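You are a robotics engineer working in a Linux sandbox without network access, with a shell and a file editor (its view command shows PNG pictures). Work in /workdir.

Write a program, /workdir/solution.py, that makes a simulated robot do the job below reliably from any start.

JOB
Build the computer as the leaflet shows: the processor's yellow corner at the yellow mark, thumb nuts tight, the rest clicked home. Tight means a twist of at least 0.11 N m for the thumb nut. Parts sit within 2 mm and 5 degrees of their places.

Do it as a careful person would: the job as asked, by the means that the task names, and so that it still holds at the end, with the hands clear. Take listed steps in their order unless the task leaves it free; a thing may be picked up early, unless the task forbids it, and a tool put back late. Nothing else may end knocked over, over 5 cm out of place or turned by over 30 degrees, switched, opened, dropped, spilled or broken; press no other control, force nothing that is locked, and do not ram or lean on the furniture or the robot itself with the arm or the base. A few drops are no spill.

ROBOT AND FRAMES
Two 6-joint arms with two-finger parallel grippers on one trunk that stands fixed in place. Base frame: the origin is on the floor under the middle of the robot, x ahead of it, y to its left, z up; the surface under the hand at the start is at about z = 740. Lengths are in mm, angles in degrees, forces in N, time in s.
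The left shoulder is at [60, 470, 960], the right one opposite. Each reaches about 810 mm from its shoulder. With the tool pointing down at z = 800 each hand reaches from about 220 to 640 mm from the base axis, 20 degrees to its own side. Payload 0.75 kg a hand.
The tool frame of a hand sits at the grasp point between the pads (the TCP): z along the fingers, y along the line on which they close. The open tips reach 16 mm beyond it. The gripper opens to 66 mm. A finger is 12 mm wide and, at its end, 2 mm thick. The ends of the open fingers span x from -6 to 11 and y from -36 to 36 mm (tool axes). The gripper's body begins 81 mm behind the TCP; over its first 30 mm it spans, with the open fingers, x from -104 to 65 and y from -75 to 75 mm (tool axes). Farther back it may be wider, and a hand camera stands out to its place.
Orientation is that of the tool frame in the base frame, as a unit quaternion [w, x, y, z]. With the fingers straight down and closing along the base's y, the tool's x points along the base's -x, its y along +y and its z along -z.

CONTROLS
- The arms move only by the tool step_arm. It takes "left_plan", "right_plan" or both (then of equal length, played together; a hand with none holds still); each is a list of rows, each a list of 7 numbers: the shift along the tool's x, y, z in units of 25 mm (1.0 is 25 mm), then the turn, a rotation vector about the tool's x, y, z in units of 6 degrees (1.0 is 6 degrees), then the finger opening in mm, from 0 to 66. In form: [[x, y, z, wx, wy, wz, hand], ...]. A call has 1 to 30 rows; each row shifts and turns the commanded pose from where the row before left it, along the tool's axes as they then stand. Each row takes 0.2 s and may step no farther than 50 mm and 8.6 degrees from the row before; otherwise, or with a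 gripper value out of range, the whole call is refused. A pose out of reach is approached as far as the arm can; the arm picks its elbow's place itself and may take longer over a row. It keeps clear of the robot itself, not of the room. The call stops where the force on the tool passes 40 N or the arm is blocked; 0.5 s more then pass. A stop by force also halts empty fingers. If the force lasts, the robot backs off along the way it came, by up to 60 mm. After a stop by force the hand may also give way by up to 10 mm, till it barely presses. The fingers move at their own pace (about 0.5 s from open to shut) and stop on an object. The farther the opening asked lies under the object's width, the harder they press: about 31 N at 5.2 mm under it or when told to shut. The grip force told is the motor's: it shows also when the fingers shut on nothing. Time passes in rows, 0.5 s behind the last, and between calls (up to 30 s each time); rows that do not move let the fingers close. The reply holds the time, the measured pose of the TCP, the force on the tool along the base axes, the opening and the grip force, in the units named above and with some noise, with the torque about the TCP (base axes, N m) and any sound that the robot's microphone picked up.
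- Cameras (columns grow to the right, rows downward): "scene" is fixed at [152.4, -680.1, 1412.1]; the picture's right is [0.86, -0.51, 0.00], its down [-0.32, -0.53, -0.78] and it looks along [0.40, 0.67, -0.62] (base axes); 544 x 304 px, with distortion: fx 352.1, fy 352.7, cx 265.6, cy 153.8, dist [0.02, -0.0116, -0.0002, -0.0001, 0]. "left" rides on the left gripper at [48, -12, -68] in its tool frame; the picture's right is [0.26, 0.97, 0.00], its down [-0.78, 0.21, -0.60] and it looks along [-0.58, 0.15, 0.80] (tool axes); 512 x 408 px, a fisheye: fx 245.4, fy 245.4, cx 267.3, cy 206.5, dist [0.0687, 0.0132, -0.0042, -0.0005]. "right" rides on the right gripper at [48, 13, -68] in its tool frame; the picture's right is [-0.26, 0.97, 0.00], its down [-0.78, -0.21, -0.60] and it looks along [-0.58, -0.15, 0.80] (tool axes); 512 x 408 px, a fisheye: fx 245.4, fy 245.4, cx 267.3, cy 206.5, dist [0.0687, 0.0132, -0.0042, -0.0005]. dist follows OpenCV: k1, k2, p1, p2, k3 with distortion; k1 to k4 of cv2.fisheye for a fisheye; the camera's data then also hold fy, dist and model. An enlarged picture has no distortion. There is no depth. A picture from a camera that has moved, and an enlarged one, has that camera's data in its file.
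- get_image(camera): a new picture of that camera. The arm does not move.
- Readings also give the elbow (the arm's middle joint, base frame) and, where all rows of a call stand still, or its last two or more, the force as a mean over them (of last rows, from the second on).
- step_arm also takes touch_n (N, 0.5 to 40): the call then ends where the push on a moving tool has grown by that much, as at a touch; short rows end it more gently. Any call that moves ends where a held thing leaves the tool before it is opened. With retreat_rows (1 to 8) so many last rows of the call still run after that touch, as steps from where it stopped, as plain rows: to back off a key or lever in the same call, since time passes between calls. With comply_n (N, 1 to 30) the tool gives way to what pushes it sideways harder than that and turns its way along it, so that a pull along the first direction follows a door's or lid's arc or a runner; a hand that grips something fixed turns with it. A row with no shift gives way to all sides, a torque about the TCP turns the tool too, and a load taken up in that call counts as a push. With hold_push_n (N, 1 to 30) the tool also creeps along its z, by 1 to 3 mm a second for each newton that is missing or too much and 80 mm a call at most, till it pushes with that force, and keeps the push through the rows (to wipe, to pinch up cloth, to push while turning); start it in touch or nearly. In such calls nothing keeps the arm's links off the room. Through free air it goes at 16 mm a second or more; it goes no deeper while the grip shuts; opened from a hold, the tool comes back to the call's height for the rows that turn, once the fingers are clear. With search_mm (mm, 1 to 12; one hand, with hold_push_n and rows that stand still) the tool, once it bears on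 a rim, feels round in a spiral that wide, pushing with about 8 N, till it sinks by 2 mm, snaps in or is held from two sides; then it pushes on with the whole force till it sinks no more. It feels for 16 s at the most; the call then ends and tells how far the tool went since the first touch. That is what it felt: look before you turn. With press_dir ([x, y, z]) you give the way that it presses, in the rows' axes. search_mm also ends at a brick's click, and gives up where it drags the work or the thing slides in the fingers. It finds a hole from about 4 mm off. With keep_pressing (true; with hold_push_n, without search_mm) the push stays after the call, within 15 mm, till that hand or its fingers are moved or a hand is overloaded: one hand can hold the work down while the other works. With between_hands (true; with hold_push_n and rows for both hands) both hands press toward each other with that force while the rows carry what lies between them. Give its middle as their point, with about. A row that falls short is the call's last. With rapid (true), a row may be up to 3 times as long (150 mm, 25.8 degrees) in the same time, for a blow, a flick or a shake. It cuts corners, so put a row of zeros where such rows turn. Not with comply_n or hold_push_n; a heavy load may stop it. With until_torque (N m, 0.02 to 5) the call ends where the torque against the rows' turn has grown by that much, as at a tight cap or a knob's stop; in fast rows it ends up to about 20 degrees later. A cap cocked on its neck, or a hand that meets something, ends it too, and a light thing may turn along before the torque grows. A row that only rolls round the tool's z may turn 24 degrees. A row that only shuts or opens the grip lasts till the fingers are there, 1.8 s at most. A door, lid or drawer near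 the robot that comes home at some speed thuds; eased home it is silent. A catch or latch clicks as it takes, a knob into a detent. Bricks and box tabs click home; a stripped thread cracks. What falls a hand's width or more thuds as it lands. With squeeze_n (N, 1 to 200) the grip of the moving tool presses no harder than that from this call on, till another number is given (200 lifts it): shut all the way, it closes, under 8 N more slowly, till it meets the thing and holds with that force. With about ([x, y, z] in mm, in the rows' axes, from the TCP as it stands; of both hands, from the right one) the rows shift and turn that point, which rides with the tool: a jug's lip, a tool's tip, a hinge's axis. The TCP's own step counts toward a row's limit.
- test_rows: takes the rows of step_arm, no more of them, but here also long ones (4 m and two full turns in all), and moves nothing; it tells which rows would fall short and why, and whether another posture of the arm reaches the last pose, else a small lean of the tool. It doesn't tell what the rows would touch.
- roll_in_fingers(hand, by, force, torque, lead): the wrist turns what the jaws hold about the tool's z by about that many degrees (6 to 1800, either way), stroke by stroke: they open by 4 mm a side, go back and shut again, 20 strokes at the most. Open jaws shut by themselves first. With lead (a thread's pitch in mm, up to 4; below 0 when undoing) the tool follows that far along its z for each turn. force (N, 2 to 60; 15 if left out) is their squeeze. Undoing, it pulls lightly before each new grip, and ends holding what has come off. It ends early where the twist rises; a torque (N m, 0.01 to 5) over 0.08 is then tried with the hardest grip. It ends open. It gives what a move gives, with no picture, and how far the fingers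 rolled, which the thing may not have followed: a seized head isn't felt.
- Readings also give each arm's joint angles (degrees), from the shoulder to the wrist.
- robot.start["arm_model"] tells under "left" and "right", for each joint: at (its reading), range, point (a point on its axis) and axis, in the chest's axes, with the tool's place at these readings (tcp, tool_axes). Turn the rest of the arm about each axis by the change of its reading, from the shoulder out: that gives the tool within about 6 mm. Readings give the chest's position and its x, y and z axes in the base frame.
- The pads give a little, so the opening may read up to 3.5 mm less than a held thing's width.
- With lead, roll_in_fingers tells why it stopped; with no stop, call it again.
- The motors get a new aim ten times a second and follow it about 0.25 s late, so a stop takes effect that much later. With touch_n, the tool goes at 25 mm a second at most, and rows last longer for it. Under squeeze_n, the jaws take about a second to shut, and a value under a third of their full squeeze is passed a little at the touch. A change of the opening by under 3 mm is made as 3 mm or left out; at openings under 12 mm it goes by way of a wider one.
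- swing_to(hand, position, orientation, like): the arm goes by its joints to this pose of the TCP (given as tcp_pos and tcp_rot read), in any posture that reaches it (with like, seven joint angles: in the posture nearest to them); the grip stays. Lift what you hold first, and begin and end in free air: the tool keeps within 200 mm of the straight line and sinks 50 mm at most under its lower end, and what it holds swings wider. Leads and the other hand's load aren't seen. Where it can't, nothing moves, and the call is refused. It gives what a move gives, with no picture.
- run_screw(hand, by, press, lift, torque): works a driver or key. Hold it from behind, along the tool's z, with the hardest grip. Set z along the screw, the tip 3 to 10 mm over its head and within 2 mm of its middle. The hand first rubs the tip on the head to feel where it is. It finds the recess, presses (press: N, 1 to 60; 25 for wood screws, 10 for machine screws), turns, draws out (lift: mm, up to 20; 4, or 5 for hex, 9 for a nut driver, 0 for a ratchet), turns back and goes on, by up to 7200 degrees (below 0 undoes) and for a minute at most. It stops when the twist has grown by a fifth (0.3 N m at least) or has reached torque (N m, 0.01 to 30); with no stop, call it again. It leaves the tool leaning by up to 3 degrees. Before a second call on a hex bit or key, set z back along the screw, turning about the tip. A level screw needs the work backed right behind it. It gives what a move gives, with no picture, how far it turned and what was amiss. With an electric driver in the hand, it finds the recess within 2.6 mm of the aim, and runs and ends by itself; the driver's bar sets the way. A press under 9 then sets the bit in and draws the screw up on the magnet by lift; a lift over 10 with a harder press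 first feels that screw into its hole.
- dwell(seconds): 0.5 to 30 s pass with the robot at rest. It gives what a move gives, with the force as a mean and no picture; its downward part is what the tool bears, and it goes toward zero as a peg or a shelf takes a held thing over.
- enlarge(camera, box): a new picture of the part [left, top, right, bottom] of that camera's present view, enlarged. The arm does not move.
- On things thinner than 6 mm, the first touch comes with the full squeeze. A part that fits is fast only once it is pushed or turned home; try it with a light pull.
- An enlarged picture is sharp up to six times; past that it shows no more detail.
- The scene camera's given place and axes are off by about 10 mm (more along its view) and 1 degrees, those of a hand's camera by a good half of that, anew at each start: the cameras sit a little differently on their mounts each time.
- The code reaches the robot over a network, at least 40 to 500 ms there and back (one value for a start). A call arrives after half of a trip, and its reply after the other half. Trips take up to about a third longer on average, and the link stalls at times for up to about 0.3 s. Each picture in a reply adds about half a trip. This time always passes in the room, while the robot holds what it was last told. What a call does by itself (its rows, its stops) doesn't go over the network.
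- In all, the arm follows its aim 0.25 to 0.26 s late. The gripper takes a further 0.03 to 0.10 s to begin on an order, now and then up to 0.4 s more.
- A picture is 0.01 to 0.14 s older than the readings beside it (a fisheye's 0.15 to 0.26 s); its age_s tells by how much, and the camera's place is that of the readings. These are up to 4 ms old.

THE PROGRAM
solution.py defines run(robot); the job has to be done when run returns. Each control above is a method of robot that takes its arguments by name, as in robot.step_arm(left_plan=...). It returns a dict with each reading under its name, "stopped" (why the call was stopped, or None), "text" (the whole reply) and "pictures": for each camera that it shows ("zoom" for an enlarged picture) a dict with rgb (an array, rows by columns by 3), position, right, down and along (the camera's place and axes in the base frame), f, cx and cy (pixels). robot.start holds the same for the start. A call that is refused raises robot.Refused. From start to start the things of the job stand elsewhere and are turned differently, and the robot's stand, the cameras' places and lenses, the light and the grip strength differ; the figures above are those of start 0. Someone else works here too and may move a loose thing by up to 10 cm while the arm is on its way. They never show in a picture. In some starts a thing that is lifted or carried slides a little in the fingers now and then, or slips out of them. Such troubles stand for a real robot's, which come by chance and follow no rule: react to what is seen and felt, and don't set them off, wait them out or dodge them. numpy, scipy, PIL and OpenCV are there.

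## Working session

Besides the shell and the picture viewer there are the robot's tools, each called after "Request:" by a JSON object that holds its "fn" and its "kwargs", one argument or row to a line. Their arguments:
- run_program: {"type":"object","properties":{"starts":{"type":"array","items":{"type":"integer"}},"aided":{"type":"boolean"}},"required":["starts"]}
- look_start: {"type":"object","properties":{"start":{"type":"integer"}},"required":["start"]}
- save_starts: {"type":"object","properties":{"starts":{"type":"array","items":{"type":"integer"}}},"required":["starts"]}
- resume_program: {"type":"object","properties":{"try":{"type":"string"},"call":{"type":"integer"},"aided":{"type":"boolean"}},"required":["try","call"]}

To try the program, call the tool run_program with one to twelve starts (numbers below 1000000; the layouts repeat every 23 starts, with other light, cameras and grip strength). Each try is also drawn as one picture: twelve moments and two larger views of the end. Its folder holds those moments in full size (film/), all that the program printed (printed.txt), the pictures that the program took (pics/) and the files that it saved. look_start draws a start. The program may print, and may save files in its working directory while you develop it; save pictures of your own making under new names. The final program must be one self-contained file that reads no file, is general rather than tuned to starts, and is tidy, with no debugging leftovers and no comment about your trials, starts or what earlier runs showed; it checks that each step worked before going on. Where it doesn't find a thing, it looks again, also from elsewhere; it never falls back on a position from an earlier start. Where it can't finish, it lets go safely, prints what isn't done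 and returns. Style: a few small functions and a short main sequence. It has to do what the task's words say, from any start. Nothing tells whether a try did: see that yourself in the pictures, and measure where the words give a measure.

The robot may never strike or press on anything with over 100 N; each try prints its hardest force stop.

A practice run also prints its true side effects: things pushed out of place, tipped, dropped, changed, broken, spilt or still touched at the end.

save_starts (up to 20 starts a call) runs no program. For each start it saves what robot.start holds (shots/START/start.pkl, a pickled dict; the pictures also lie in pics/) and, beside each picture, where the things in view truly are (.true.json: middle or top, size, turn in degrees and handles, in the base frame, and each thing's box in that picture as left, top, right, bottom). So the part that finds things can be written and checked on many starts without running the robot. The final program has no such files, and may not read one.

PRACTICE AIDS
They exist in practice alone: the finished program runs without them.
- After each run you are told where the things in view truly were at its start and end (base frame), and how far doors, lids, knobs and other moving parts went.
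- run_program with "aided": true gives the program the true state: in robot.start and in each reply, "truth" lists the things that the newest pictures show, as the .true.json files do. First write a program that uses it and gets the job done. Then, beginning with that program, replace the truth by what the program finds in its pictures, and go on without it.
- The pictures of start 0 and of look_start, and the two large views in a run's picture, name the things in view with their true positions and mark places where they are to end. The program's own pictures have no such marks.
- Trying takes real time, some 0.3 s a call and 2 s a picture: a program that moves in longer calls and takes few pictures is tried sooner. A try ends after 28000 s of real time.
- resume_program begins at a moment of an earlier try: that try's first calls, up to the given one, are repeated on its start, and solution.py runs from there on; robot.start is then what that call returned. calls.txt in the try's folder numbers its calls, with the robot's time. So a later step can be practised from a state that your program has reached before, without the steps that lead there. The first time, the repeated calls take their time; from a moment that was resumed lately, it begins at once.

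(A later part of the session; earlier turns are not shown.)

Request:
{"fn": "run_program", "kwargs": {
  "starts": [4],
  "aided": true
}}

```text
start 4: the program ran to its end; ended at 4 s after 8 calls; force stops 0; side effects: none; picture: runs/004_start4/film.png
truly, at the start (base frame, mm): green motherboard middle [550.0, 270.0, 775.0], turned -90.0 degrees; processor middle [385.0, 190.0, 760.0], turned -90.0 degrees; copper cooler middle [352.0, 339.0, 766.0], turned -176.0 degrees; thumb nut middle [380.0, 115.0, 769.0], turned -90.0 degrees; thumb nut middle [386.0, 42.0, 756.0], turned 179.0 degrees; thumb nut middle [380.0, 11.0, 769.0], turned -90.0 degrees; thumb nut middle [380.0, -41.0, 769.0], turned -90.0 degrees; cooler fan middle [380.0, -110.0, 755.0], turned -90.0 degrees; purple heat sink middle [307.0, 76.0, 752.0], turned 81.0 degrees; memory stick middle [590.0, -215.0, 768.0], turned -90.0 degrees; memory stick middle [590.0, -260.0, 768.0], turned -90.0 degrees; graphics card middle [480.0, -337.0, 787.0], turned -90.0 degrees; sound card middle [415.0, -341.0, 780.0], turned -90.0 degrees; teal drive middle [610.0, -320.0, 798.0], turned -90.0 degrees; teal drive middle [610.0, -380.0, 798.0], turned -90.0 degrees; green power button middle [360.0, -310.0, 761.0], turned -90.0 degrees
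truly, at the end (base frame, mm): green motherboard middle [550.0, 270.0, 775.0], turned -90.0 degrees; processor middle [385.0, 190.0, 760.0], turned -90.0 degrees; copper cooler middle [352.0, 339.0, 766.0], turned -176.0 degrees; thumb nut middle [380.0, 115.0, 769.0], turned -90.0 degrees; thumb nut middle [386.0, 42.0, 756.0], turned 179.0 degrees; thumb nut middle [380.0, 11.0, 769.0], turned -90.0 degrees; thumb nut middle [380.0, -41.0, 769.0], turned -90.0 degrees; cooler fan middle [380.0, -110.0, 755.0], turned -90.0 degrees; purple heat sink middle [307.0, 76.0, 752.0], turned 81.0 degrees; memory stick middle [590.0, -215.0, 768.0], turned -90.0 degrees; memory stick middle [590.0, -260.0, 768.0], turned -90.0 degrees; graphics card middle [480.0, -337.0, 787.0], turned -90.0 degrees; sound card middle [415.0, -341.0, 780.0], turned -90.0 degrees; teal drive middle [610.0, -320.0, 798.0], turned -90.0 degrees; teal drive middle [610.0, -380.0, 798.0], turned -90.0 degrees; green power button middle [360.0, -310.0, 761.0], turned -90.0 degrees
p_pos', 'right_tcp_rot', 'right_force', 'right_moment', 'right_grip_width', 'right_grasp_force', 'right_joint angles', 'right_elbow', 'chest position', 'chest axes', 'truth', 'pictures', 'arm_model'])
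[{'name': 'green motherboard', 'centre': [550.0, 270.0, 775.0], 'size': [200.0, 200.0, 30.0], 'yaw': -90.0, 'tilt': 0, 'foot_top_z': [760.0, 790.0]}, {'name': 'processor', 'centre': [385.0, 190.0, 760.0], 'size': [38.0, 38.0, 4.0], 'yaw': -90.0, 'tilt': 0, 'foot_top_z': [758.0, 762.0]}, {'name': 'copper cooler', 'centre': [352.0, 339.0, 766.0], 'size': [120.0, 55.0, 37.0], 'yaw': -176.0, 'tilt': 0, 'foot_top_z': [748.0, 785.0]}, {'name': 'thumb nut', 'centre': [380.0, 115.0, 769.0], 'size': [18.0, 18.0, 43.0], 'yaw': -90.0, 'tilt': 0, 'foot_top_z': [748.0, 791.0]}, {'name': 'thumb nut', 'centre': [386.0, 42.0, 756.0], 'size': [18.0, 18.0, 43.0], 'yaw': 179.0, 'tilt': 84, 'foot_top_z': [745.0, 767.0]}, {'name': 'thumb nut', 'centre': [380.0, 11.0, 769.0], 'size': [18.0, 18.0, 43.0], 'yaw': -90.0, 'tilt': 0, 'foot_top_z': [748.0, 791.0]}, {'name': 'thumb nut', 'centre': [380.0, -41.0, 769.0], 'size': [18.0, 18.0, 43.0], 'yaw': -90.0, 'tilt': 0, 'foot_top_z': [748.0, 791.0]}, {'name': 'cooler fan', 'centre': [380.0, -110.0, 755.0], 'size': [50.0, 50.0, 15.0], 'yaw': -90.0, 'tilt': 0, 'foot_top_z': [748.0, 763.0]}, {'name': 'purple heat sink', 'centre': [307.0, 76.0, 752.0], 'size': [72.0, 22.0, 14.0], 'yaw': 81.0, 'tilt': 32, 'foot_top_z': [740.0, 764.0]}, {'name': 'memory stick', 'centre': [590.0, -215.0, 768.0], 'size': [7.0, 133.0, 36.0], 'yaw': -90.0, 'tilt': 0, 'foot_top_z': [750.0, 786.0]}, {'name': 'memory stick', 'centre': [590.0, -260.0, 768.0], 'size': [7.0, 133.0, 36.0], 'yaw': -90.0, 'tilt': 0, 'foot_top_z': [750.0, 786.0]}, {'name': 'graphics card', 'centre': [480.0, -337.0, 787.0], 'size': [163.0, 18.0, 75.0], 'yaw': -90.0, 'tilt': 0, 'foot_top_z': [750.0, 825.0]}, {'name': 'sound card', 'centre': [415.0, -341.0, 780.0], 'size': [108.0, 18.0, 61.0], 'yaw': -90.0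, 'tilt': 0, 'foot_top_z': [750.0, 811.0]}, {'name': 'teal drive', 'centre': [610.0, -320.0, 798.0], 'size': [7.0, 70.0, 100.0], 'yaw': -90.0, 'tilt': 0, 'foot_top_z': [748.0, 848.0]}, {'name': 'teal drive', 'centre': [610.0, -380.0, 798.0], 'size': [7.0, 70.0, 100.0], 'yaw': -90.0, 'tilt': 0, 'foot_top_z': [748.0, 848.0]}, {'name': 'green power button', 'centre': [360.0, -310.0, 761.0], 'size': [24.0, 24.0, 26.0], 'yaw': -90.0, 'tilt': 0, 'foot_top_z': [748.0, 774.0]}]
['Refused', 'start']
```

```bash
cd /workdir; ls -R runs/004_start4; cat runs/004_start4/calls.txt; head -c 1500 runs/004_start4/printed.txt; python3 -c "
import cv2,glob
for f in sorted(glob.glob('runs/004_start4/pics/*.png')): print(f,cv2.imread(f).shape)"
```

```text
runs/004_start4:
calls.txt
film
film.png
pics
printed.txt
solution.py

runs/004_start4/film:
00_0s.png
01_0s.png
02_0s.png
03_0s.png
04_0s.png
05_0s.png
06_4s.png
07_4s.png
08_4s.png
09_4s.png
10_4s.png
11_4s.png

runs/004_start4/pics:
000_left.json
000_left.png
000_right.json
000_right.png
000_scene.json
000_scene.png
001_zoom.json
001_zoom.png
002_zoom.json
002_zoom.png
003_zoom.json
003_zoom.png
004_zoom.json
004_zoom.png
005_zoom.json
005_zoom.png
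006_zoom.json
006_zoom.png
007_zoom.json
007_zoom.png
008_zoom.json
008_zoom.png
1 0.2 s enlarge
2 0.7 s enlarge
3 1.2 s enlarge
4 1.7 s enlarge
5 2.2 s enlarge
6 2.8 s enlarge
7 3.2 s enlarge
8 3.8 s enlarge
1.47 times; it has an f, cx and cy of its own
zoom {'position': array([ 224.2, -729.5, 1411.6]), 'right': array([ 0.9176, -0.3974,  0.    ]), 'down': array([-0.2666, -0.6155, -0.7417]), 'along': array([ 0.2948,  0.6806, -0.6707]), 'f': 608.9, 'cx': 135.7, 'cy': 224.8, 'age_s': 0.052, 'rgb': (307, 544, 3)}
zoom {'position': array([ 293.6,   76.6, 1069.4]), 'right': array([-0.2511,  0.9677,  0.0178]), 'down': array([0.7836, 0.1925, 0.5908]), 'along': array([ 0.5683,  0.1623, -0.8067]), 'f': 523.3, 'cx': 434.6, 'cy': 274.2, 'age_s': 0.201, 'rgb': (512, 512, 3)}
dict_keys(['stopped', 'text', 'time_s', 'left_tcp_pos', 'left_tcp_rot', 'left_force', 'left_moment', 'left_grip_width', 'left_grasp_force', 'left_joint angles', 'left_elbow', 'right_tcp_pos', 'right_tcp_rot', 'right_force', 'right_moment', 'right_grip_width', 'right_grasp_force', 'right_joint angles', 'right_elbow', 'chest position', 'chest axes', 'truth', 'pictures', 'arm_model'])
[{'name': 'green motherboard', 'centre': [550.0, 270.0, 775.0], 'size': [200.0, 200.0, 30.0], 'yaw': -90.0, 'tilt': 0, 'foot_top_z': [760.0, 790.0]}, {'name': 'processor', 'centre': [385.0, 190.0, 760.0], 'size': [38.0, 38.0, 4.0], 'yaw': -90.0, 'tilt': 0, 'foot_top_z': [758.0, 762.0]}, {'name': 'copper cooler', 'centre': [352.0, 339.0, 766.0], 'size': [120.0, 55.0, 37.0], 'yaw': -176.0, 'tilt': 0, 'foot_top_z': [748.0, 785.0]}, {'name': 'thumb nut', 'centre': [380.0, 115.0, 769.0], 'size': [18.0, 18.0, 43.0], 'yaw': -90.0, 'tilt': 0, 'foot_topruns/004_start4/pics/000_left.png (408, 512, 3)
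runs/004_start4/pics/000_right.png (408, 512, 3)
runs/004_start4/pics/000_scene.png (304, 544, 3)
runs/004_start4/pics/001_zoom.png (307, 544, 3)
runs/004_start4/pics/002_zoom.png (307, 544, 3)
runs/004_start4/pics/003_zoom.png (307, 544, 3)
runs/004_start4/pics/004_zoom.png (307, 544, 3)
runs/004_start4/pics/005_zoom.png (307, 544, 3)
runs/004_start4/pics/006_zoom.png (307, 544, 3)
runs/004_start4/pics/007_zoom.png (307, 544, 3)
runs/004_start4/pics/008_zoom.png (512, 512, 3)
```

View /workdir/runs/004_start4/film.png

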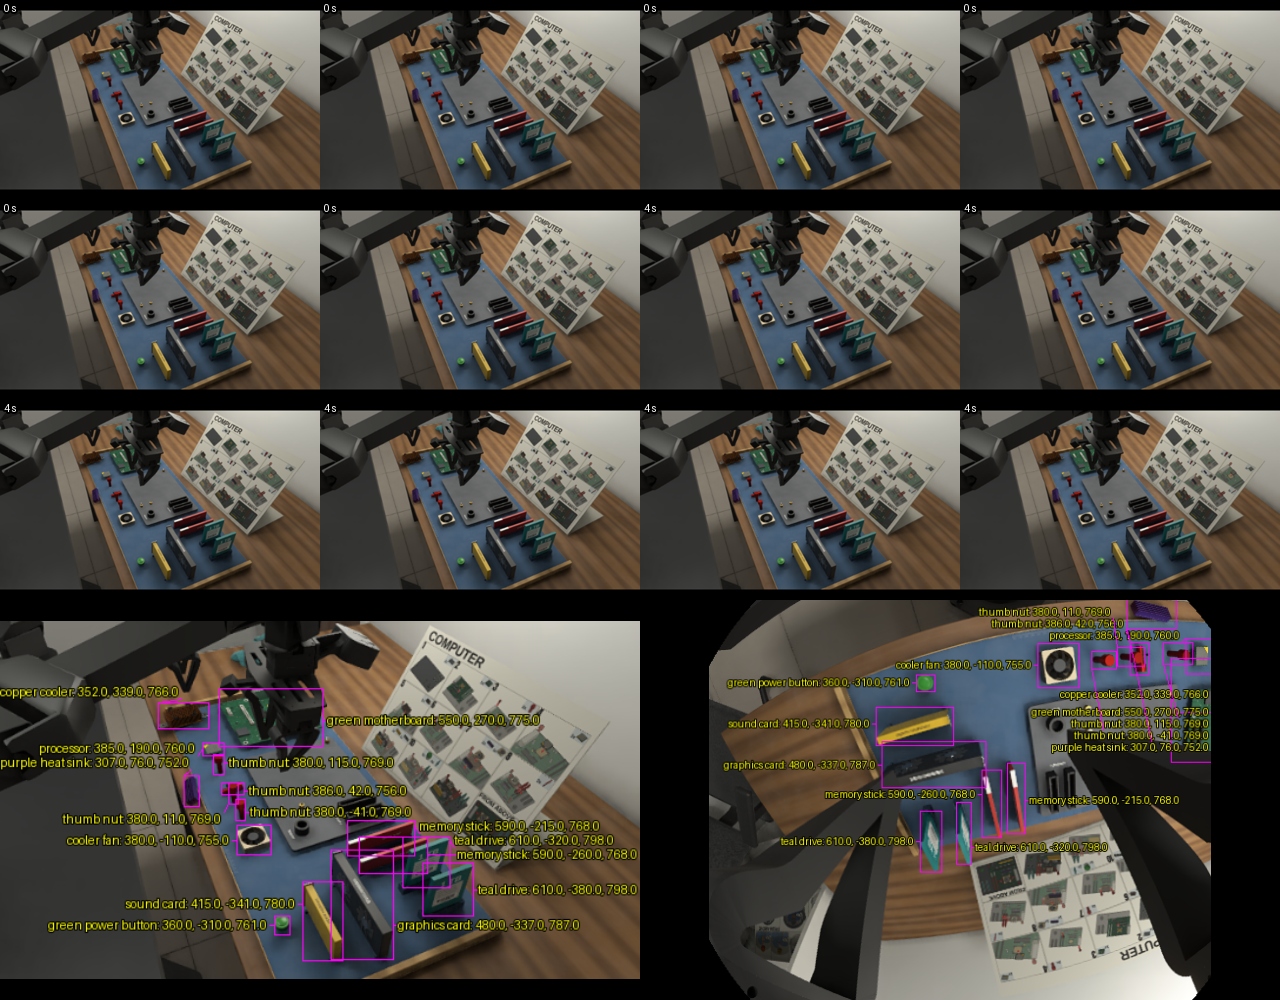

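```bash
cd /workdir; python3 -c "
import cv2,numpy as np
ims=[cv2.imread(f'runs/004_start4/pics/00{i}_zoom.png') for i in range(2,8)]
rows=[np.hstack(ims[i:i+2]) for i in range(0,6,2)]
cv2.imwrite('v/a.png',cv2.resize(np.vstack(rows),None,fx=1.4,fy=1.4,interpolation=cv2.INTER_CUBIC))
"
```

```text
(no output)
```

View /workdir/v/a.png

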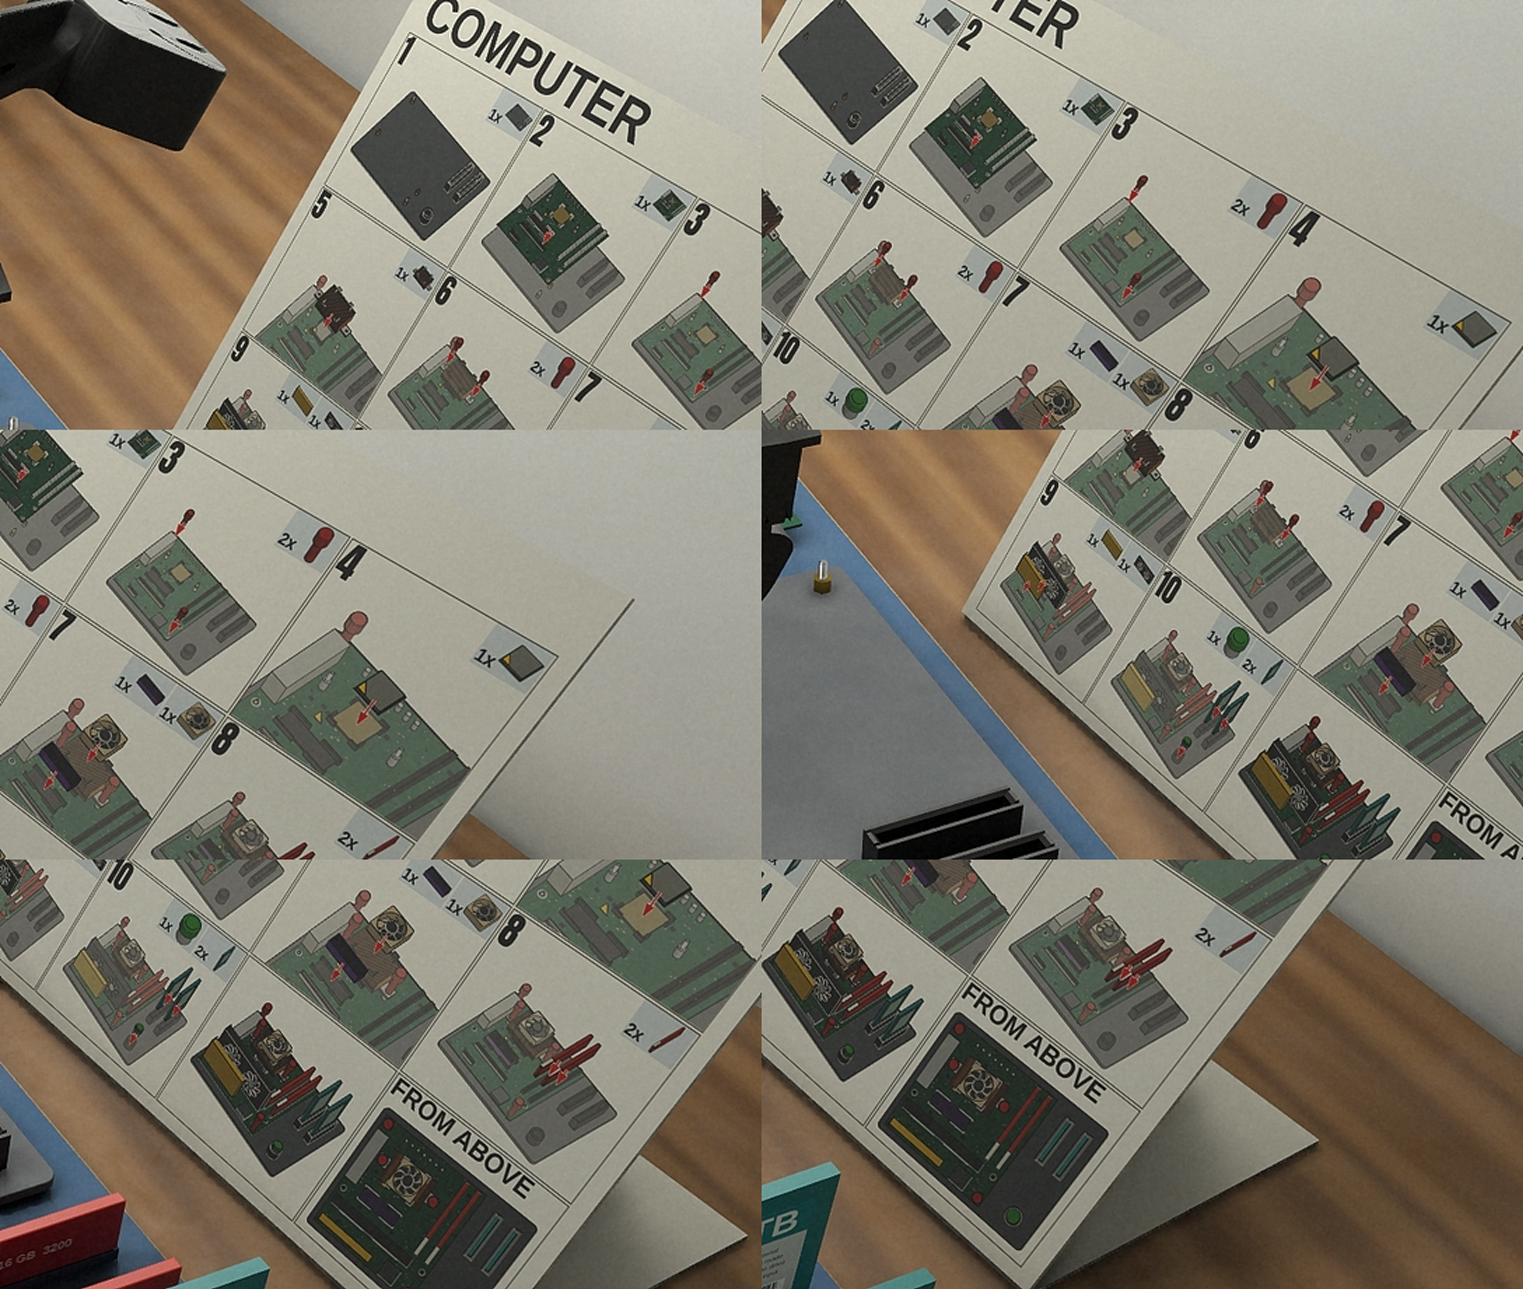

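```bash
cd /workdir; cat > solution.py <<'E'
import numpy as np, cv2, time
from scipy.spatial.transform import Rotation as Rot
def pose(r,h):
    q=r[h+'_tcp_rot']; return np.array(r[h+'_tcp_pos']),Rot.from_quat([q[1],q[2],q[3],q[0]]).as_matrix()
def run(robot):
    r=robot.start
    t=time.time()
    def show(r):
        print(time.time()-t, r['time_s'], r['left_tcp_pos'], r['left_tcp_rot'], r['left_force'], r['left_joint angles'], r['stopped'], list(r['pictures'].keys()))
    show(r)
    r=robot.step_arm(left_plan=[[0,0,0,0,0,0,66]]); print(r['text']); show(r); print(r.keys())
    for i in range(3):
        r=robot.step_arm(left_plan=[[0,0,0,0,0,0,66]]); show(r)
    for i in range(4):
        r=robot.step_arm(left_plan=[[-1,0,0,0,0,0,66]]*2); show(r)
    for i in range(10):
        r=robot.step_arm(left_plan=[[0,0.04,0,0,0,0,66]]); show(r)
    for i in range(10):
        r=robot.step_arm(left_plan=[[0,-0.04,0,0,0,0,66]]); show(r)
    for i in range(10):
        r=robot.step_arm(left_plan=[[0,0,0.04,0,0,0,66]]); show(r)
    for i in range(10):
        r=robot.step_arm(left_plan=[[0,0,-0.04,0,0,0,66]]); show(r)
    r=robot.get_image(camera='left'); print(r['text']); show(r)
    r=robot.dwell(seconds=1); print(r['text']); show(r)
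    r=robot.test_rows(left_plan=[[-20,0,0,0,0,0,66]]); print(r)
E
```

```text
(no output)
```

Request:
{"fn": "run_program", "kwargs": {
  "starts": [6]
}}

```text
start 6: the program crashed; ended at 38 s after 49 calls; force stops 0; side effects: none; picture: runs/005_start6/film.png
truly, at the start (base frame, mm): green motherboard middle [550.0, 270.0, 775.0], turned -90.0 degrees; processor middle [385.0, 190.0, 760.0], turned -90.0 degrees; copper cooler middle [385.0, 310.0, 766.0], turned -90.0 degrees; thumb nut middle [380.0, 115.0, 769.0], turned -90.0 degrees; thumb nut middle [380.0, 63.0, 769.0], turned -90.0 degrees; thumb nut middle [380.0, 11.0, 769.0], turned -90.0 degrees; thumb nut middle [318.0, -50.0, 753.0], turned -169.0 degrees; cooler fan middle [380.0, -110.0, 755.0], turned -90.0 degrees; purple heat sink middle [365.0, -205.0, 755.0], turned -90.0 degrees; memory stick middle [590.0, -215.0, 768.0], turned -90.0 degrees; memory stick middle [590.0, -260.0, 768.0], turned -90.0 degrees; graphics card middle [480.0, -338.0, 787.0], turned -90.0 degrees; sound card middle [415.0, -341.0, 780.0], turned -90.0 degrees; teal drive middle [610.0, -320.0, 798.0], turned -90.0 degrees; teal drive middle [610.0, -380.0, 798.0], turned -90.0 degrees; green power button middle [360.0, -310.0, 761.0], turned -90.0 degrees
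truly, at the end (base frame, mm): green motherboard middle [550.0, 270.0, 775.0], turned -90.0 degrees; processor middle [385.0, 190.0, 760.0], turned -90.0 degrees; copper cooler middle [385.0, 310.0, 766.0], turned -90.0 degrees; thumb nut middle [380.0, 115.0, 769.0], turned -90.0 degrees; thumb nut middle [380.0, 63.0, 769.0], turned -90.0 degrees; thumb nut middle [380.0, 11.0, 769.0], turned -90.0 degrees; thumb nut middle [318.0, -50.0, 753.0], turned -169.0 degrees; cooler fan middle [380.0, -110.0, 755.0], turned -90.0 degrees; purple heat sink middle [365.0, -205.0, 755.0], turned -90.0 degrees; memory stick middle [590.0, -215.0, 768.0], turned -90.0 degrees; memory stick middle [590.0, -260.0, 768.0], turned -90.0 degrees; graphics card middle [480.0, -338.0, 787.0], turned -90.0 degrees; sound card middle [415.0, -341.0, 780.0], turned -90.0 degrees; teal drive middle [610.0, -320.0, 798.0], turned -90.0 degrees; teal drive middle [610.0, -380.0, 798.0], turned -90.0 degrees; green power button middle [360.0, -310.0, 761.0], turned -90.0 degrees
7331199645996 28.3 [377.3, 66.2, 1061.3] [-0.012, 0.002, 1.0, 0.015] [1.1, -1.1, 0.4] [51.8, 42.3, 0.0, 24.2, 0.1, 115.7, 51.6] None []
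7.613966226577759 29.0 [377.4, 66.0, 1061.5] [-0.012, 0.002, 1.0, 0.015] [3.1, -3.3, 1.7] [51.8, 42.4, 0.0, 24.1, 0.1, 115.8, 51.6] None []
7.7920262813568115 29.8 [377.6, 66.0, 1060.0] [-0.012, 0.002, 1.0, 0.015] [3.0, -3.5, 2.6] [51.8, 42.1, 0.0, 25.0, 0.1, 115.1, 51.6] None []
7.990736484527588 30.7 [376.9, 67.0, 1060.8] [-0.013, 0.002, 1.0, 0.016] [-0.9, -0.3, -0.7] [51.8, 42.0, 0.0, 25.0, 0.1, 115.3, 51.6] None []
8.173681259155273 31.5 [376.4, 67.5, 1065.0] [-0.011, 0.002, 1.0, 0.013] [-1.1, 0.0, -0.3] [51.8, 41.9, 0.0, 24.3, 0.1, 115.8, 51.6] None []
8.379309177398682 32.3 [375.7, 67.9, 1073.2] [-0.006, 0.002, 1.0, 0.008] [0.6, 1.2, 0.8] [51.8, 41.8, 0.0, 22.7, 0.1, 116.6, 51.6] None []
8.564561128616333 33.1 [376.1, 67.5, 1070.4] [-0.008, 0.002, 1.0, 0.01] [0.4, 0.9, -0.9] [51.8, 41.8, 0.0, 23.3, 0.1, 116.3, 51.6] None []
8.83954906463623 33.9 [375.4, 68.3, 1075.8] [-0.006, 0.002, 1.0, 0.008] [-2.3, 2.9, -1.4] [51.8, 42.6, 0.0, 20.6, 0.1, 117.9, 51.6] None []
9.019404411315918 34.6 [375.7, 67.8, 1076.1] [-0.007, 0.002, 1.0, 0.008] [-1.9, 1.9, -1.2] [51.8, 43.6, 0.0, 18.6, 0.1, 119.0, 51.6] None []
9.204729557037354 35.4 [375.4, 68.0, 1076.9] [-0.007, 0.002, 1.0, 0.008] [-0.5, 2.2, -1.1] [51.9, 43.7, 0.0, 18.4, 0.1, 119.2, 51.6] None []
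9.397314310073853 36.1 [375.2, 68.0, 1076.9] [-0.007, 0.002, 1.0, 0.009] [-1.2, 1.5, -0.8] [51.9, 43.7, 0.0, 18.3, 0.1, 119.3, 51.6] None []
9.594276428222656 36.9 [375.6, 67.7, 1080.3] [-0.004, 0.002, 1.0, 0.005] [-0.5, 0.9, 0.8] [51.9, 45.8, 0.0, 13.4, 0.1, 121.6, 51.6] None []
9.789063692092896 37.7 [375.9, 67.3, 1077.6] [-0.007, 0.002, 1.0, 0.008] [-0.6, -1.2, -0.4] [51.9, 46.6, 0.0, 12.3, 0.1, 122.3, 51.6] None []
taken
Traceback (most recent call last):
  File "solution.py", line 24, in run
    r=robot.get_image(camera='left'); print(r['text']); show(r)
                                                        ~~~~^^^
  File "solution.py", line 9, in show
    print(time.time()-t, r['time_s'], r['left_tcp_pos'], r['left_tcp_rot'], r['left_force'], r['left_joint angles'], r['stopped'], list(r['pictures'].keys()))
                         ~^^^^^^^^^^
KeyError: 'time_s'
```

```bash
cd /workdir; cut -c1-220 runs/005_start6/printed.txt | sed -E 's/^([0-9]+\.[0-9]{2})[0-9]+/\1/' | head -64
```

```text
3.33e-06 0.0 [282.5, 63.9, 1079.7] [-0.005, 0.002, 1.0, 0.01] [0.8, 0.0, -0.6] [61.3, 23.8, 0.0, 53.0, 0.0, 104.5, 61.0] None ['scene', 'right', 'left']
time_s: 0.8
left_tcp_pos: [282.3, 63.4, 1079.7]
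left_tcp_rot: [-0.006, 0.003, 1.0, 0.008]
left_force: [1.3, -1.8, 0.7]
left_mean force: [0.74, -1.34, 0.99]
left_moment: [0.05, 0.01, 0.01]
left_grip_width: 65.9
left_grasp_force: 0.0
left_joint angles: [61.3, 23.8, 0.0, 53.0, 0.2, 104.4, 61.0]
left_elbow: [143.9, 316.0, 1211.0]
right_tcp_pos: [369.1, -193.1, 988.5]
right_tcp_rot: [-0.009, -0.002, 1.0, -0.007]
right_force: [-0.7, -0.4, -0.9]
right_mean force: [-0.46, -0.39, -0.12]
right_moment: [0.01, -0.04, -0.03]
right_grip_width: 65.9
right_grasp_force: 0.0
right_joint angles: [41.8, 12.7, 0.0, 87.2, 0.1, 81.5, 41.5]
right_elbow: [151.9, -387.0, 1240.0]
left joints allow a turn about the tool's z of: [230.0, -110.0]
chest position: [-0.0, 0.1, 960.1]
chest axes: [[1.0, 0.0, 0.0], [0.0, 1.0, 0.0], [0.0, 0.0, 1.0]]
0.19 0.8 [282.3, 63.4, 1079.7] [-0.006, 0.003, 1.0, 0.008] [1.3, -1.8, 0.7] [61.3, 23.8, 0.0, 53.0, 0.2, 104.4, 61.0] None []
dict_keys(['stopped', 'text', 'time_s', 'left_tcp_pos', 'left_tcp_rot', 'left_force', 'left_mean force', 'left_moment', 'left_grip_width', 'left_grasp_force', 'left_joint angles', 'left_elbow', 'right_tcp_pos', 'right_tc
0.38 1.5 [282.3, 63.5, 1079.6] [-0.006, 0.003, 1.0, 0.008] [0.8, -2.3, -0.1] [61.2, 23.8, 0.0, 53.0, 0.2, 104.4, 61.0] None []
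0.57 2.3 [282.3, 63.5, 1079.6] [-0.006, 0.003, 1.0, 0.009] [0.2, -0.4, 0.9] [61.2, 23.8, 0.0, 53.0, 0.2, 104.4, 61.0] None []
0.77 3.0 [282.3, 63.5, 1079.5] [-0.006, 0.003, 1.0, 0.009] [0.6, -2.2, 1.5] [61.2, 23.8, 0.0, 53.0, 0.2, 104.4, 61.0] None []
1.04 4.0 [330.5, 65.6, 1081.3] [-0.007, 0.0, 1.0, 0.007] [-1.7, 3.2, -1.9] [56.1, 31.0, 0.0, 40.5, 0.2, 109.5, 56.1] None []
1.31 5.0 [368.8, 65.4, 1079.3] [-0.01, 0.0, 1.0, 0.01] [-1.9, 0.9, 0.0] [52.6, 44.9, 0.0, 15.4, 0.3, 121.3, 52.7] None []
1.51 5.7 [369.3, 64.9, 1081.7] [-0.007, 0.001, 1.0, 0.006] [-1.3, 0.2, -0.4] [52.6, 45.0, 0.0, 14.7, 0.3, 121.4, 52.5] None []
1.86 6.5 [371.3, 65.5, 1081.0] [-0.006, 0.002, 1.0, 0.006] [-0.5, 1.3, 0.1] [52.4, 45.6, 0.0, 13.7, 0.1, 121.7, 52.2] None []
2.04 7.3 [371.4, 65.6, 1080.9] [-0.006, 0.002, 1.0, 0.006] [-1.7, 0.6, 1.0] [52.4, 45.4, 0.0, 14.1, 0.1, 121.5, 52.2] None []
2.21 8.0 [371.5, 65.6, 1076.4] [-0.009, 0.002, 1.0, 0.01] [0.9, -1.5, 0.5] [52.4, 44.7, 0.0, 16.4, 0.1, 120.5, 52.1] None []
2.38 8.8 [373.7, 65.6, 1069.0] [-0.012, 0.002, 1.0, 0.015] [2.6, -2.7, 1.8] [52.2, 43.7, 0.0, 20.0, 0.1, 118.5, 52.0] None []
2.56 9.6 [373.1, 66.3, 1069.5] [-0.012, 0.002, 1.0, 0.015] [1.6, -3.9, 1.3] [52.2, 43.1, 0.0, 21.0, 0.1, 118.1, 52.0] None []
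2.73 10.3 [373.5, 67.2, 1070.2] [-0.012, 0.002, 1.0, 0.015] [2.1, -2.8, 0.7] [52.1, 42.9, 0.0, 21.3, 0.1, 118.0, 51.9] None []
2.92 11.1 [373.8, 68.4, 1069.7] [-0.012, 0.002, 1.0, 0.015] [3.6, -2.8, 1.0] [52.0, 42.4, 0.0, 22.5, 0.1, 117.4, 51.8] None []
3.21 11.9 [373.6, 69.0, 1070.2] [-0.012, 0.002, 1.0, 0.014] [2.8, -3.5, 1.8] [52.0, 41.8, 0.0, 23.4, 0.1, 117.0, 51.7] None []
3.39 12.6 [373.7, 70.8, 1070.1] [-0.012, 0.002, 1.0, 0.015] [2.6, -4.0, 1.3] [51.8, 40.8, 0.0, 25.3, 0.1, 116.1, 51.6] None []
3.57 13.4 [373.5, 71.7, 1070.2] [-0.012, 0.002, 1.0, 0.014] [2.4, -3.6, 1.9] [51.8, 40.0, 0.0, 26.8, 0.1, 115.4, 51.5] None []
3.76 14.2 [373.9, 72.8, 1070.0] [-0.012, 0.002, 1.0, 0.015] [2.7, -4.1, 2.0] [51.6, 39.7, 0.0, 27.4, 0.1, 115.1, 51.4] None []
3.94 14.9 [373.6, 73.5, 1070.4] [-0.012, 0.002, 1.0, 0.015] [0.0, 1.5, -1.4] [51.6, 39.6, 0.0, 27.5, 0.1, 115.2, 51.4] None []
4.13 15.7 [373.2, 74.0, 1075.1] [-0.01, 0.002, 1.0, 0.012] [-1.7, 1.1, -1.0] [51.6, 39.5, 0.0, 26.7, 0.1, 115.7, 51.4] None []
4.31 16.4 [373.2, 74.2, 1080.4] [-0.007, 0.002, 1.0, 0.008] [-2.7, 2.0, -2.5] [51.6, 39.6, 0.0, 25.4, 0.1, 116.2, 51.4] None []
4.59 17.2 [373.8, 73.7, 1080.7] [-0.007, 0.002, 1.0, 0.008] [-3.0, 2.7, -2.4] [51.6, 40.4, 0.0, 23.9, 0.1, 117.0, 51.4] None []
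4.77 18.0 [374.5, 72.8, 1080.2] [-0.007, 0.002, 1.0, 0.008] [-2.3, 3.4, -1.9] [51.6, 40.7, 0.0, 23.3, 0.1, 117.2, 51.4] None []
4.96 18.7 [374.7, 72.0, 1080.2] [-0.007, 0.002, 1.0, 0.008] [-1.7, 3.2, -2.1] [51.6, 41.6, 0.0, 21.6, 0.1, 118.0, 51.4] None []
5.15 19.6 [375.2, 71.4, 1079.8] [-0.007, 0.002, 1.0, 0.008] [-2.3, 2.7, -1.2] [51.6, 42.0, 0.0, 20.9, 0.1, 118.3, 51.4] None []
5.33 20.4 [375.6, 70.7, 1080.5] [-0.007, 0.002, 1.0, 0.008] [-1.5, 2.6, -1.4] [51.6, 43.2, 0.0, 18.5, 0.1, 119.5, 51.4] None []
5.52 21.1 [376.2, 69.8, 1080.7] [-0.006, 0.002, 1.0, 0.007] [-1.1, 1.5, 0.4] [51.7, 45.4, 0.0, 14.2, 0.1, 121.6, 51.5] None []
5.72 21.9 [377.3, 68.2, 1080.3] [-0.003, 0.002, 1.0, 0.004] [0.6, -0.4, 0.6] [51.7, 46.5, 0.0, 11.9, 0.1, 122.2, 51.5] None []
6.01 22.6 [376.9, 67.6, 1077.2] [-0.006, 0.002, 1.0, 0.007] [0.8, 0.3, -0.3] [51.7, 46.8, 0.0, 12.0, 0.1, 122.3, 51.6] None []
6.19 23.4 [376.8, 67.6, 1077.1] [-0.006, 0.002, 1.0, 0.007] [0.1, 0.1, 0.5] [51.8, 46.6, 0.0, 12.5, 0.1, 122.1, 51.6] None []
6.40 24.3 [376.5, 68.4, 1079.9] [-0.004, 0.002, 1.0, 0.005] [-0.2, 1.5, -0.2] [51.8, 44.9, 0.0, 15.2, 0.1, 120.7, 51.6] None []
6.60 25.1 [377.2, 66.9, 1075.8] [-0.006, 0.002, 1.0, 0.007] [1.3, -0.6, 0.8] [51.8, 44.9, 0.0, 16.2, 0.1, 120.0, 51.6] None []
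6.78 25.9 [378.1, 65.6, 1064.9] [-0.012, 0.002, 1.0, 0.015] [1.9, -2.5, 1.3] [51.8, 44.9, 0.0, 18.6, 0.1, 118.8, 51.6] None []
6.96 26.6 [377.7, 66.1, 1063.8] [-0.012, 0.002, 1.0, 0.015] [2.0, -3.5, 1.5] [51.8, 43.8, 0.0, 20.9, 0.1, 117.6, 51.6] None []
7.14 27.4 [378.0, 65.9, 1063.1] [-0.012, 0.002, 1.0, 0.015] [3.1, -3.5, 1.4] [51.8, 43.7, 0.0, 21.2, 0.1, 117.4, 51.6] None []
7.43 28.3 [377.3, 66.2, 1061.3] [-0.012, 0.002, 1.0, 0.015] [1.1, -1.1, 0.4] [51.8, 42.3, 0.0, 24.2, 0.1, 115.7, 51.6] None []
7.61 29.0 [377.4, 66.0, 1061.5] [-0.012, 0.002, 1.0, 0.015] [3.1, -3.3, 1.7] [51.8, 42.4, 0.0, 24.1, 0.1, 115.8, 51.6] None []
7.79 29.8 [377.6, 66.0, 1060.0] [-0.012, 0.002, 1.0, 0.015] [3.0, -3.5, 2.6] [51.8, 42.1, 0.0, 25.0, 0.1, 115.1, 51.6] None []
7.99 30.7 [376.9, 67.0, 1060.8] [-0.013, 0.002, 1.0, 0.016] [-0.9, -0.3, -0.7] [51.8, 42.0, 0.0, 25.0, 0.1, 115.3, 51.6] None []
8.17 31.5 [376.4, 67.5, 1065.0] [-0.011, 0.002, 1.0, 0.013] [-1.1, 0.0, -0.3] [51.8, 41.9, 0.0, 24.3, 0.1, 115.8, 51.6] None []
```

```bash
mkdir -p /workdir/dev; cd /workdir/dev; cat > base0.py <<'E'
import numpy as np, cv2, time, pickle
from scipy.spatial.transform import Rotation as Rot
np.set_printoptions(precision=2,suppress=True,linewidth=200)
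SH={'left':np.array([60,470,960.]),'right':np.array([60,-470,960.])}
def rv(v): return Rot.from_rotvec(np.radians(v)).as_matrix()
def logr(R): return np.degrees(Rot.from_matrix(R).as_rotvec())
DOWN=np.diag([-1.,1,-1])
def tool(az,tilt,roll=0):
    return rv([0,0,az])@rv([0,-tilt,0])@DOWN@rv([0,0,roll])
def azim(h,p): d=np.array(p)-SH[h]; return np.degrees(np.arctan2(d[1],d[0]))
class B:
    def __init__(s,robot):
        s.robot=robot; s.r=dict(robot.start); s.g={h:66 for h in SH}; s.shots=[]
    def call(s,name,**k):
        r=getattr(s.robot,name)(**k); s.r.update({a:b for a,b in r.items() if a!='pictures'}); return r
    def pose(s,h):
        q=s.r[h+'_tcp_rot']; return np.array(s.r[h+'_tcp_pos']),Rot.from_quat([q[1],q[2],q[3],q[0]]).as_matrix()
    def go(s,h,p,R,step=30,**k):
        p0,R0=s.pose(h); p=np.array(p,float); w=logr(R0.T@R)
        n=int(max(1,np.ceil(np.linalg.norm(p-p0)/step),np.ceil(np.linalg.norm(w)/7)))
        rows=[[*((R0@rv(w*i/n)).T@(p-p0)/n/25),*(w/n/6),s.g[h]] for i in range(n)]
        for i in range(0,n,30):
            r=s.call('step_arm',**{h+'_plan':[[float(x) for x in row] for row in rows[i:i+30]]},**k)
            if r['stopped']: print('STOP',r['stopped']); break
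        return r
    def grip(s,h,w,**k):
        s.g[h]=w; return s.call('step_arm',**{h+'_plan':[[0,0,0,0,0,0,w]]},**k)
    def shot(s,cam,box=None,tag=''):
        r=s.robot.get_image(camera=cam) if box is None else s.robot.enlarge(camera=cam,box=box)
        p=list(r['pictures'].values())[0]
        s.shots.append(dict(p,cam=cam,box=box,tag=tag,state={k:v for k,v in s.r.items() if k not in('pictures','text','arm_model')}))
        return p
    def save(s,name='shots.pkl'): pickle.dump(s.shots,open(name,'wb'))
E
cat > e1.py <<'E'
def run(robot):
    b=B(robot); t=time.time()
    for h,views in (('left',[((400,200,930),-30,10,0),((470,270,900),-20,0,0),((500,330,880),-20,0,0),((560,300,880),-20,0,180),((480,100,900),-40,10,0),((480,120,860),-40,10,0),((330,150,860),-40,0,0),((340,280,860),-30,0,0),((300,20,860),-40,0,0),((330,300,950),-30,0,0)]),
                    ('right',[((430,-80,900),45,10,0),((470,-110,870),45,10,0),((520,-220,920),30,0,0),((540,-330,950),20,0,0),((400,-340,930),20,0,0),((310,-130,860),40,0,0),((300,-260,880),40,0,0),((330,-300,950),30,0,0)])):
        for p,az,tilt,roll in views:
            R=tool(az,tilt,roll)
            b.go(h,p,R); b.go(h,p,R)
            b.call('dwell',seconds=0.5)
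            print(h,p,b.pose(h)[0],logr(R@b.pose(h)[1].T),b.r[h+'_joint angles'],b.r[h+'_force'],round(time.time()-t,1))
            b.shot(h); b.shot(h,[130,30,400,300])
            print(round(time.time()-t,1))
    b.save()
E
cat base0.py e1.py > ../solution.py
```

```text
(no output)
```

Request:
{"fn": "run_program", "kwargs": {
  "starts": [6]
}}

```text
start 6: the program ran to its end; ended at 73 s after 90 calls; force stops 0; side effects: none; picture: runs/006_start6/film.png
truly, at the start (base frame, mm): green motherboard middle [550.0, 270.0, 775.0], turned -90.0 degrees; processor middle [385.0, 190.0, 760.0], turned -90.0 degrees; copper cooler middle [385.0, 310.0, 766.0], turned -90.0 degrees; thumb nut middle [380.0, 115.0, 769.0], turned -90.0 degrees; thumb nut middle [380.0, 63.0, 769.0], turned -90.0 degrees; thumb nut middle [380.0, 11.0, 769.0], turned -90.0 degrees; thumb nut middle [318.0, -50.0, 753.0], turned -169.0 degrees; cooler fan middle [380.0, -110.0, 755.0], turned -90.0 degrees; purple heat sink middle [365.0, -205.0, 755.0], turned -90.0 degrees; memory stick middle [590.0, -215.0, 768.0], turned -90.0 degrees; memory stick middle [590.0, -260.0, 768.0], turned -90.0 degrees; graphics card middle [480.0, -338.0, 787.0], turned -90.0 degrees; sound card middle [415.0, -341.0, 780.0], turned -90.0 degrees; teal drive middle [610.0, -320.0, 798.0], turned -90.0 degrees; teal drive middle [610.0, -380.0, 798.0], turned -90.0 degrees; green power button middle [360.0, -310.0, 761.0], turned -90.0 degrees
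truly, at the end (base frame, mm): green motherboard middle [550.0, 270.0, 775.0], turned -90.0 degrees; processor middle [385.0, 190.0, 760.0], turned -90.0 degrees; copper cooler middle [385.0, 310.0, 766.0], turned -90.0 degrees; thumb nut middle [380.0, 115.0, 769.0], turned -90.0 degrees; thumb nut middle [380.0, 63.0, 769.0], turned -90.0 degrees; thumb nut middle [318.0, -50.0, 753.0], turned -169.0 degrees; purple heat sink middle [365.0, -205.0, 755.0], turned -90.0 degrees; memory stick middle [590.0, -215.0, 768.0], turned -90.0 degrees; memory stick middle [590.0, -260.0, 768.0], turned -90.0 degrees; graphics card middle [480.0, -338.0, 787.0], turned -90.0 degrees; sound card middle [415.0, -341.0, 780.0], turned -90.0 degrees; teal drive middle [610.0, -320.0, 798.0], turned -90.0 degrees; teal drive middle [610.0, -380.0, 798.0], turned -90.0 degrees; green power button middle [360.0, -310.0, 761.0], turned -90.0 degrees; blue project board middle [500.0, -20.0, 752.0], turned -90.0 degrees; computer frame middle [545.0, -20.0, 764.0], turned -90.0 degrees
left (400, 200, 930) [398.9 200.1 927.6] [-0.04 -0.25  0.26] [39.1, 12.5, 0.0, 100.1, -1.6, 57.8, 9.6] [0.1, -0.2, -0.5] 0.9
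2.2
left (470, 270, 900) [471.3 272.8 900.9] [0.   0.   0.04] [25.6, 24.1, 0.0, 87.2, 0.0, 68.8, 5.6] [-1.6, 1.6, 0.0] 3.1
4.0
left (500, 330, 880) [500.5 328.5 880.3] [0.   0.   0.04] [17.8, 26.8, 0.0, 87.0, 0.0, 66.3, -2.3] [-1.3, 0.5, -0.4] 4.6
5.6
left (560, 300, 880) [559.9 303.6 878.6] [-0.6  -0.13 -6.33] [18.6, 39.7, 0.0, 64.7, -0.5, 76.0, -175.0] [-3.1, 1.0, 0.2] 7.3
8.4
left (480, 100, 900) [479.8 100.1 900. ] [-0.14  0.17 -0.24] [41.6, 38.0, 0.0, 64.2, -0.6, 67.8, 1.9] [-2.2, 2.6, -0.1] 9.9
10.8
left (480, 120, 860) [478.5 119.  856.6] [ 0.06 -0.48  0.43] [39.8, 38.1, 0.0, 72.6, 0.4, 59.7, -0.7] [1.0, -0.5, 0.0] 11.4
12.2
left (330, 150, 860) [329.1 151.4 858. ] [-0.47  0.05 -0.23] [50.0, 21.3, 0.0, 101.0, -0.4, 58.0, 10.4] [1.5, -0.6, -1.7] 13.1
14.0
left (340, 280, 860) [339.4 280.1 860.7] [0.28 0.16 0.38] [34.1, 8.4, 0.0, 120.3, 0.3, 51.1, 3.5] [1.4, -1.5, -0.3] 14.7
15.7
left (300, 20, 860) [301.6  20.6 859.9] [ 0.12  0.32 -0.38] [61.8, 37.0, 0.0, 73.2, -0.2, 69.6, 22.2] [-1.0, 2.6, -0.1] 16.6
17.5
left (330, 300, 950) [328.9 300.3 949.8] [ 0.3  -0.2   0.13] [32.0, -3.6, 0.0, 115.9, 0.4, 67.8, 1.7] [1.8, -0.3, -0.9] 18.7
19.6
right (430, -80, 900) [430.9 -78.4 899.8] [0.11 0.1  0.17] [46.7, 33.6, 0.0, 71.9, -0.6, 64.5, 2.0] [-1.8, -2.5, -0.6] 20.4
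21.5
right (470, -110, 870) [ 469.8 -108.9  868.9] [ 0.02 -0.17 -0.36] [41.1, 37.1, 0.0, 71.8, 0.9, 61.3, -4.7] [-1.1, -1.1, 0.5] 22.2
23.1
right (520, -220, 920) [ 519.9 -219.3  917.1] [ 0.09 -0.33  0.34] [28.6, 37.2, 0.0, 61.6, 0.1, 81.7, -1.2] [1.8, 0.9, -0.7] 24.0
24.9
right (540, -330, 950) [ 540.3 -332.2  949.3] [-0.07 -0.25  0.19] [16.0, 30.4, 0.0, 67.2, 0.1, 82.7, -3.9] [3.3, 0.9, 0.4] 25.6
26.6
right (400, -340, 930) [ 398.2 -339.8  929.6] [-0.06  0.34 -0.17] [21.1, 5.4, 0.0, 108.9, 0.0, 65.3, 0.9] [0.9, 1.4, -0.2] 27.5
28.5
right (310, -130, 860) [ 311.4 -130.3  859.6] [0.06 0.51 0.38] [53.7, 21.8, 0.0, 99.8, -0.5, 58.3, 14.3] [-0.9, -2.4, 0.7] 29.6
30.6
right (300, -260, 880) [ 298.7 -259.1  880.3] [-0.07 -0.15 -0.24] [41.4, 3.2, 0.0, 122.8, 0.2, 54.2, 1.1] [1.8, 0.3, -0.4] 31.3
32.2
right (330, -300, 950) [ 331.  -301.4  950.8] [-0.19 -0.17  0.57] [31.8, -3.5, 0.0, 115.6, 0.2, 67.9, 2.2] [0.6, -0.8, -1.4] 33.0
33.8
```

```bash
cd /workdir; ls runs/006_start6; cat > dev/mont.py <<'E'
import sys,pickle,cv2,numpy as np
def mont(ims,cols,scale=1,labels=None):
    H=max(i.shape[0] for i in ims);W=max(i.shape[1] for i in ims)
    out=np.zeros(((len(ims)+cols-1)//cols*H,cols*W,3),np.uint8)
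    for k,i in enumerate(ims):
        y,x=k//cols*H,k%cols*W; out[y:y+i.shape[0],x:x+i.shape[1]]=i
        if labels is not None: cv2.putText(out,str(labels[k]),(x+3,y+16),0,0.55,(0,255,255),2)
    return cv2.resize(out,None,fx=scale,fy=scale,interpolation=cv2.INTER_CUBIC if scale>1 else cv2.INTER_AREA) if scale!=1 else out
if __name__=='__main__':
    S=pickle.load(open(sys.argv[1],'rb')); idx=list(eval(sys.argv[2])); cols=int(sys.argv[3]); sc=float(sys.argv[4]) if len(sys.argv)>4 else 1
    cv2.imwrite('/workdir/v/a.png',mont([S[i]['rgb'][:,:,::-1] for i in idx],cols,sc,idx))
E
python3 dev/mont.py runs/006_start6/shots.pkl "[2,4,6,8,10,12,20,22,24]" 3
```

```text
calls.txt
film
film.png
pics
printed.txt
shots.pkl
solution.py
```

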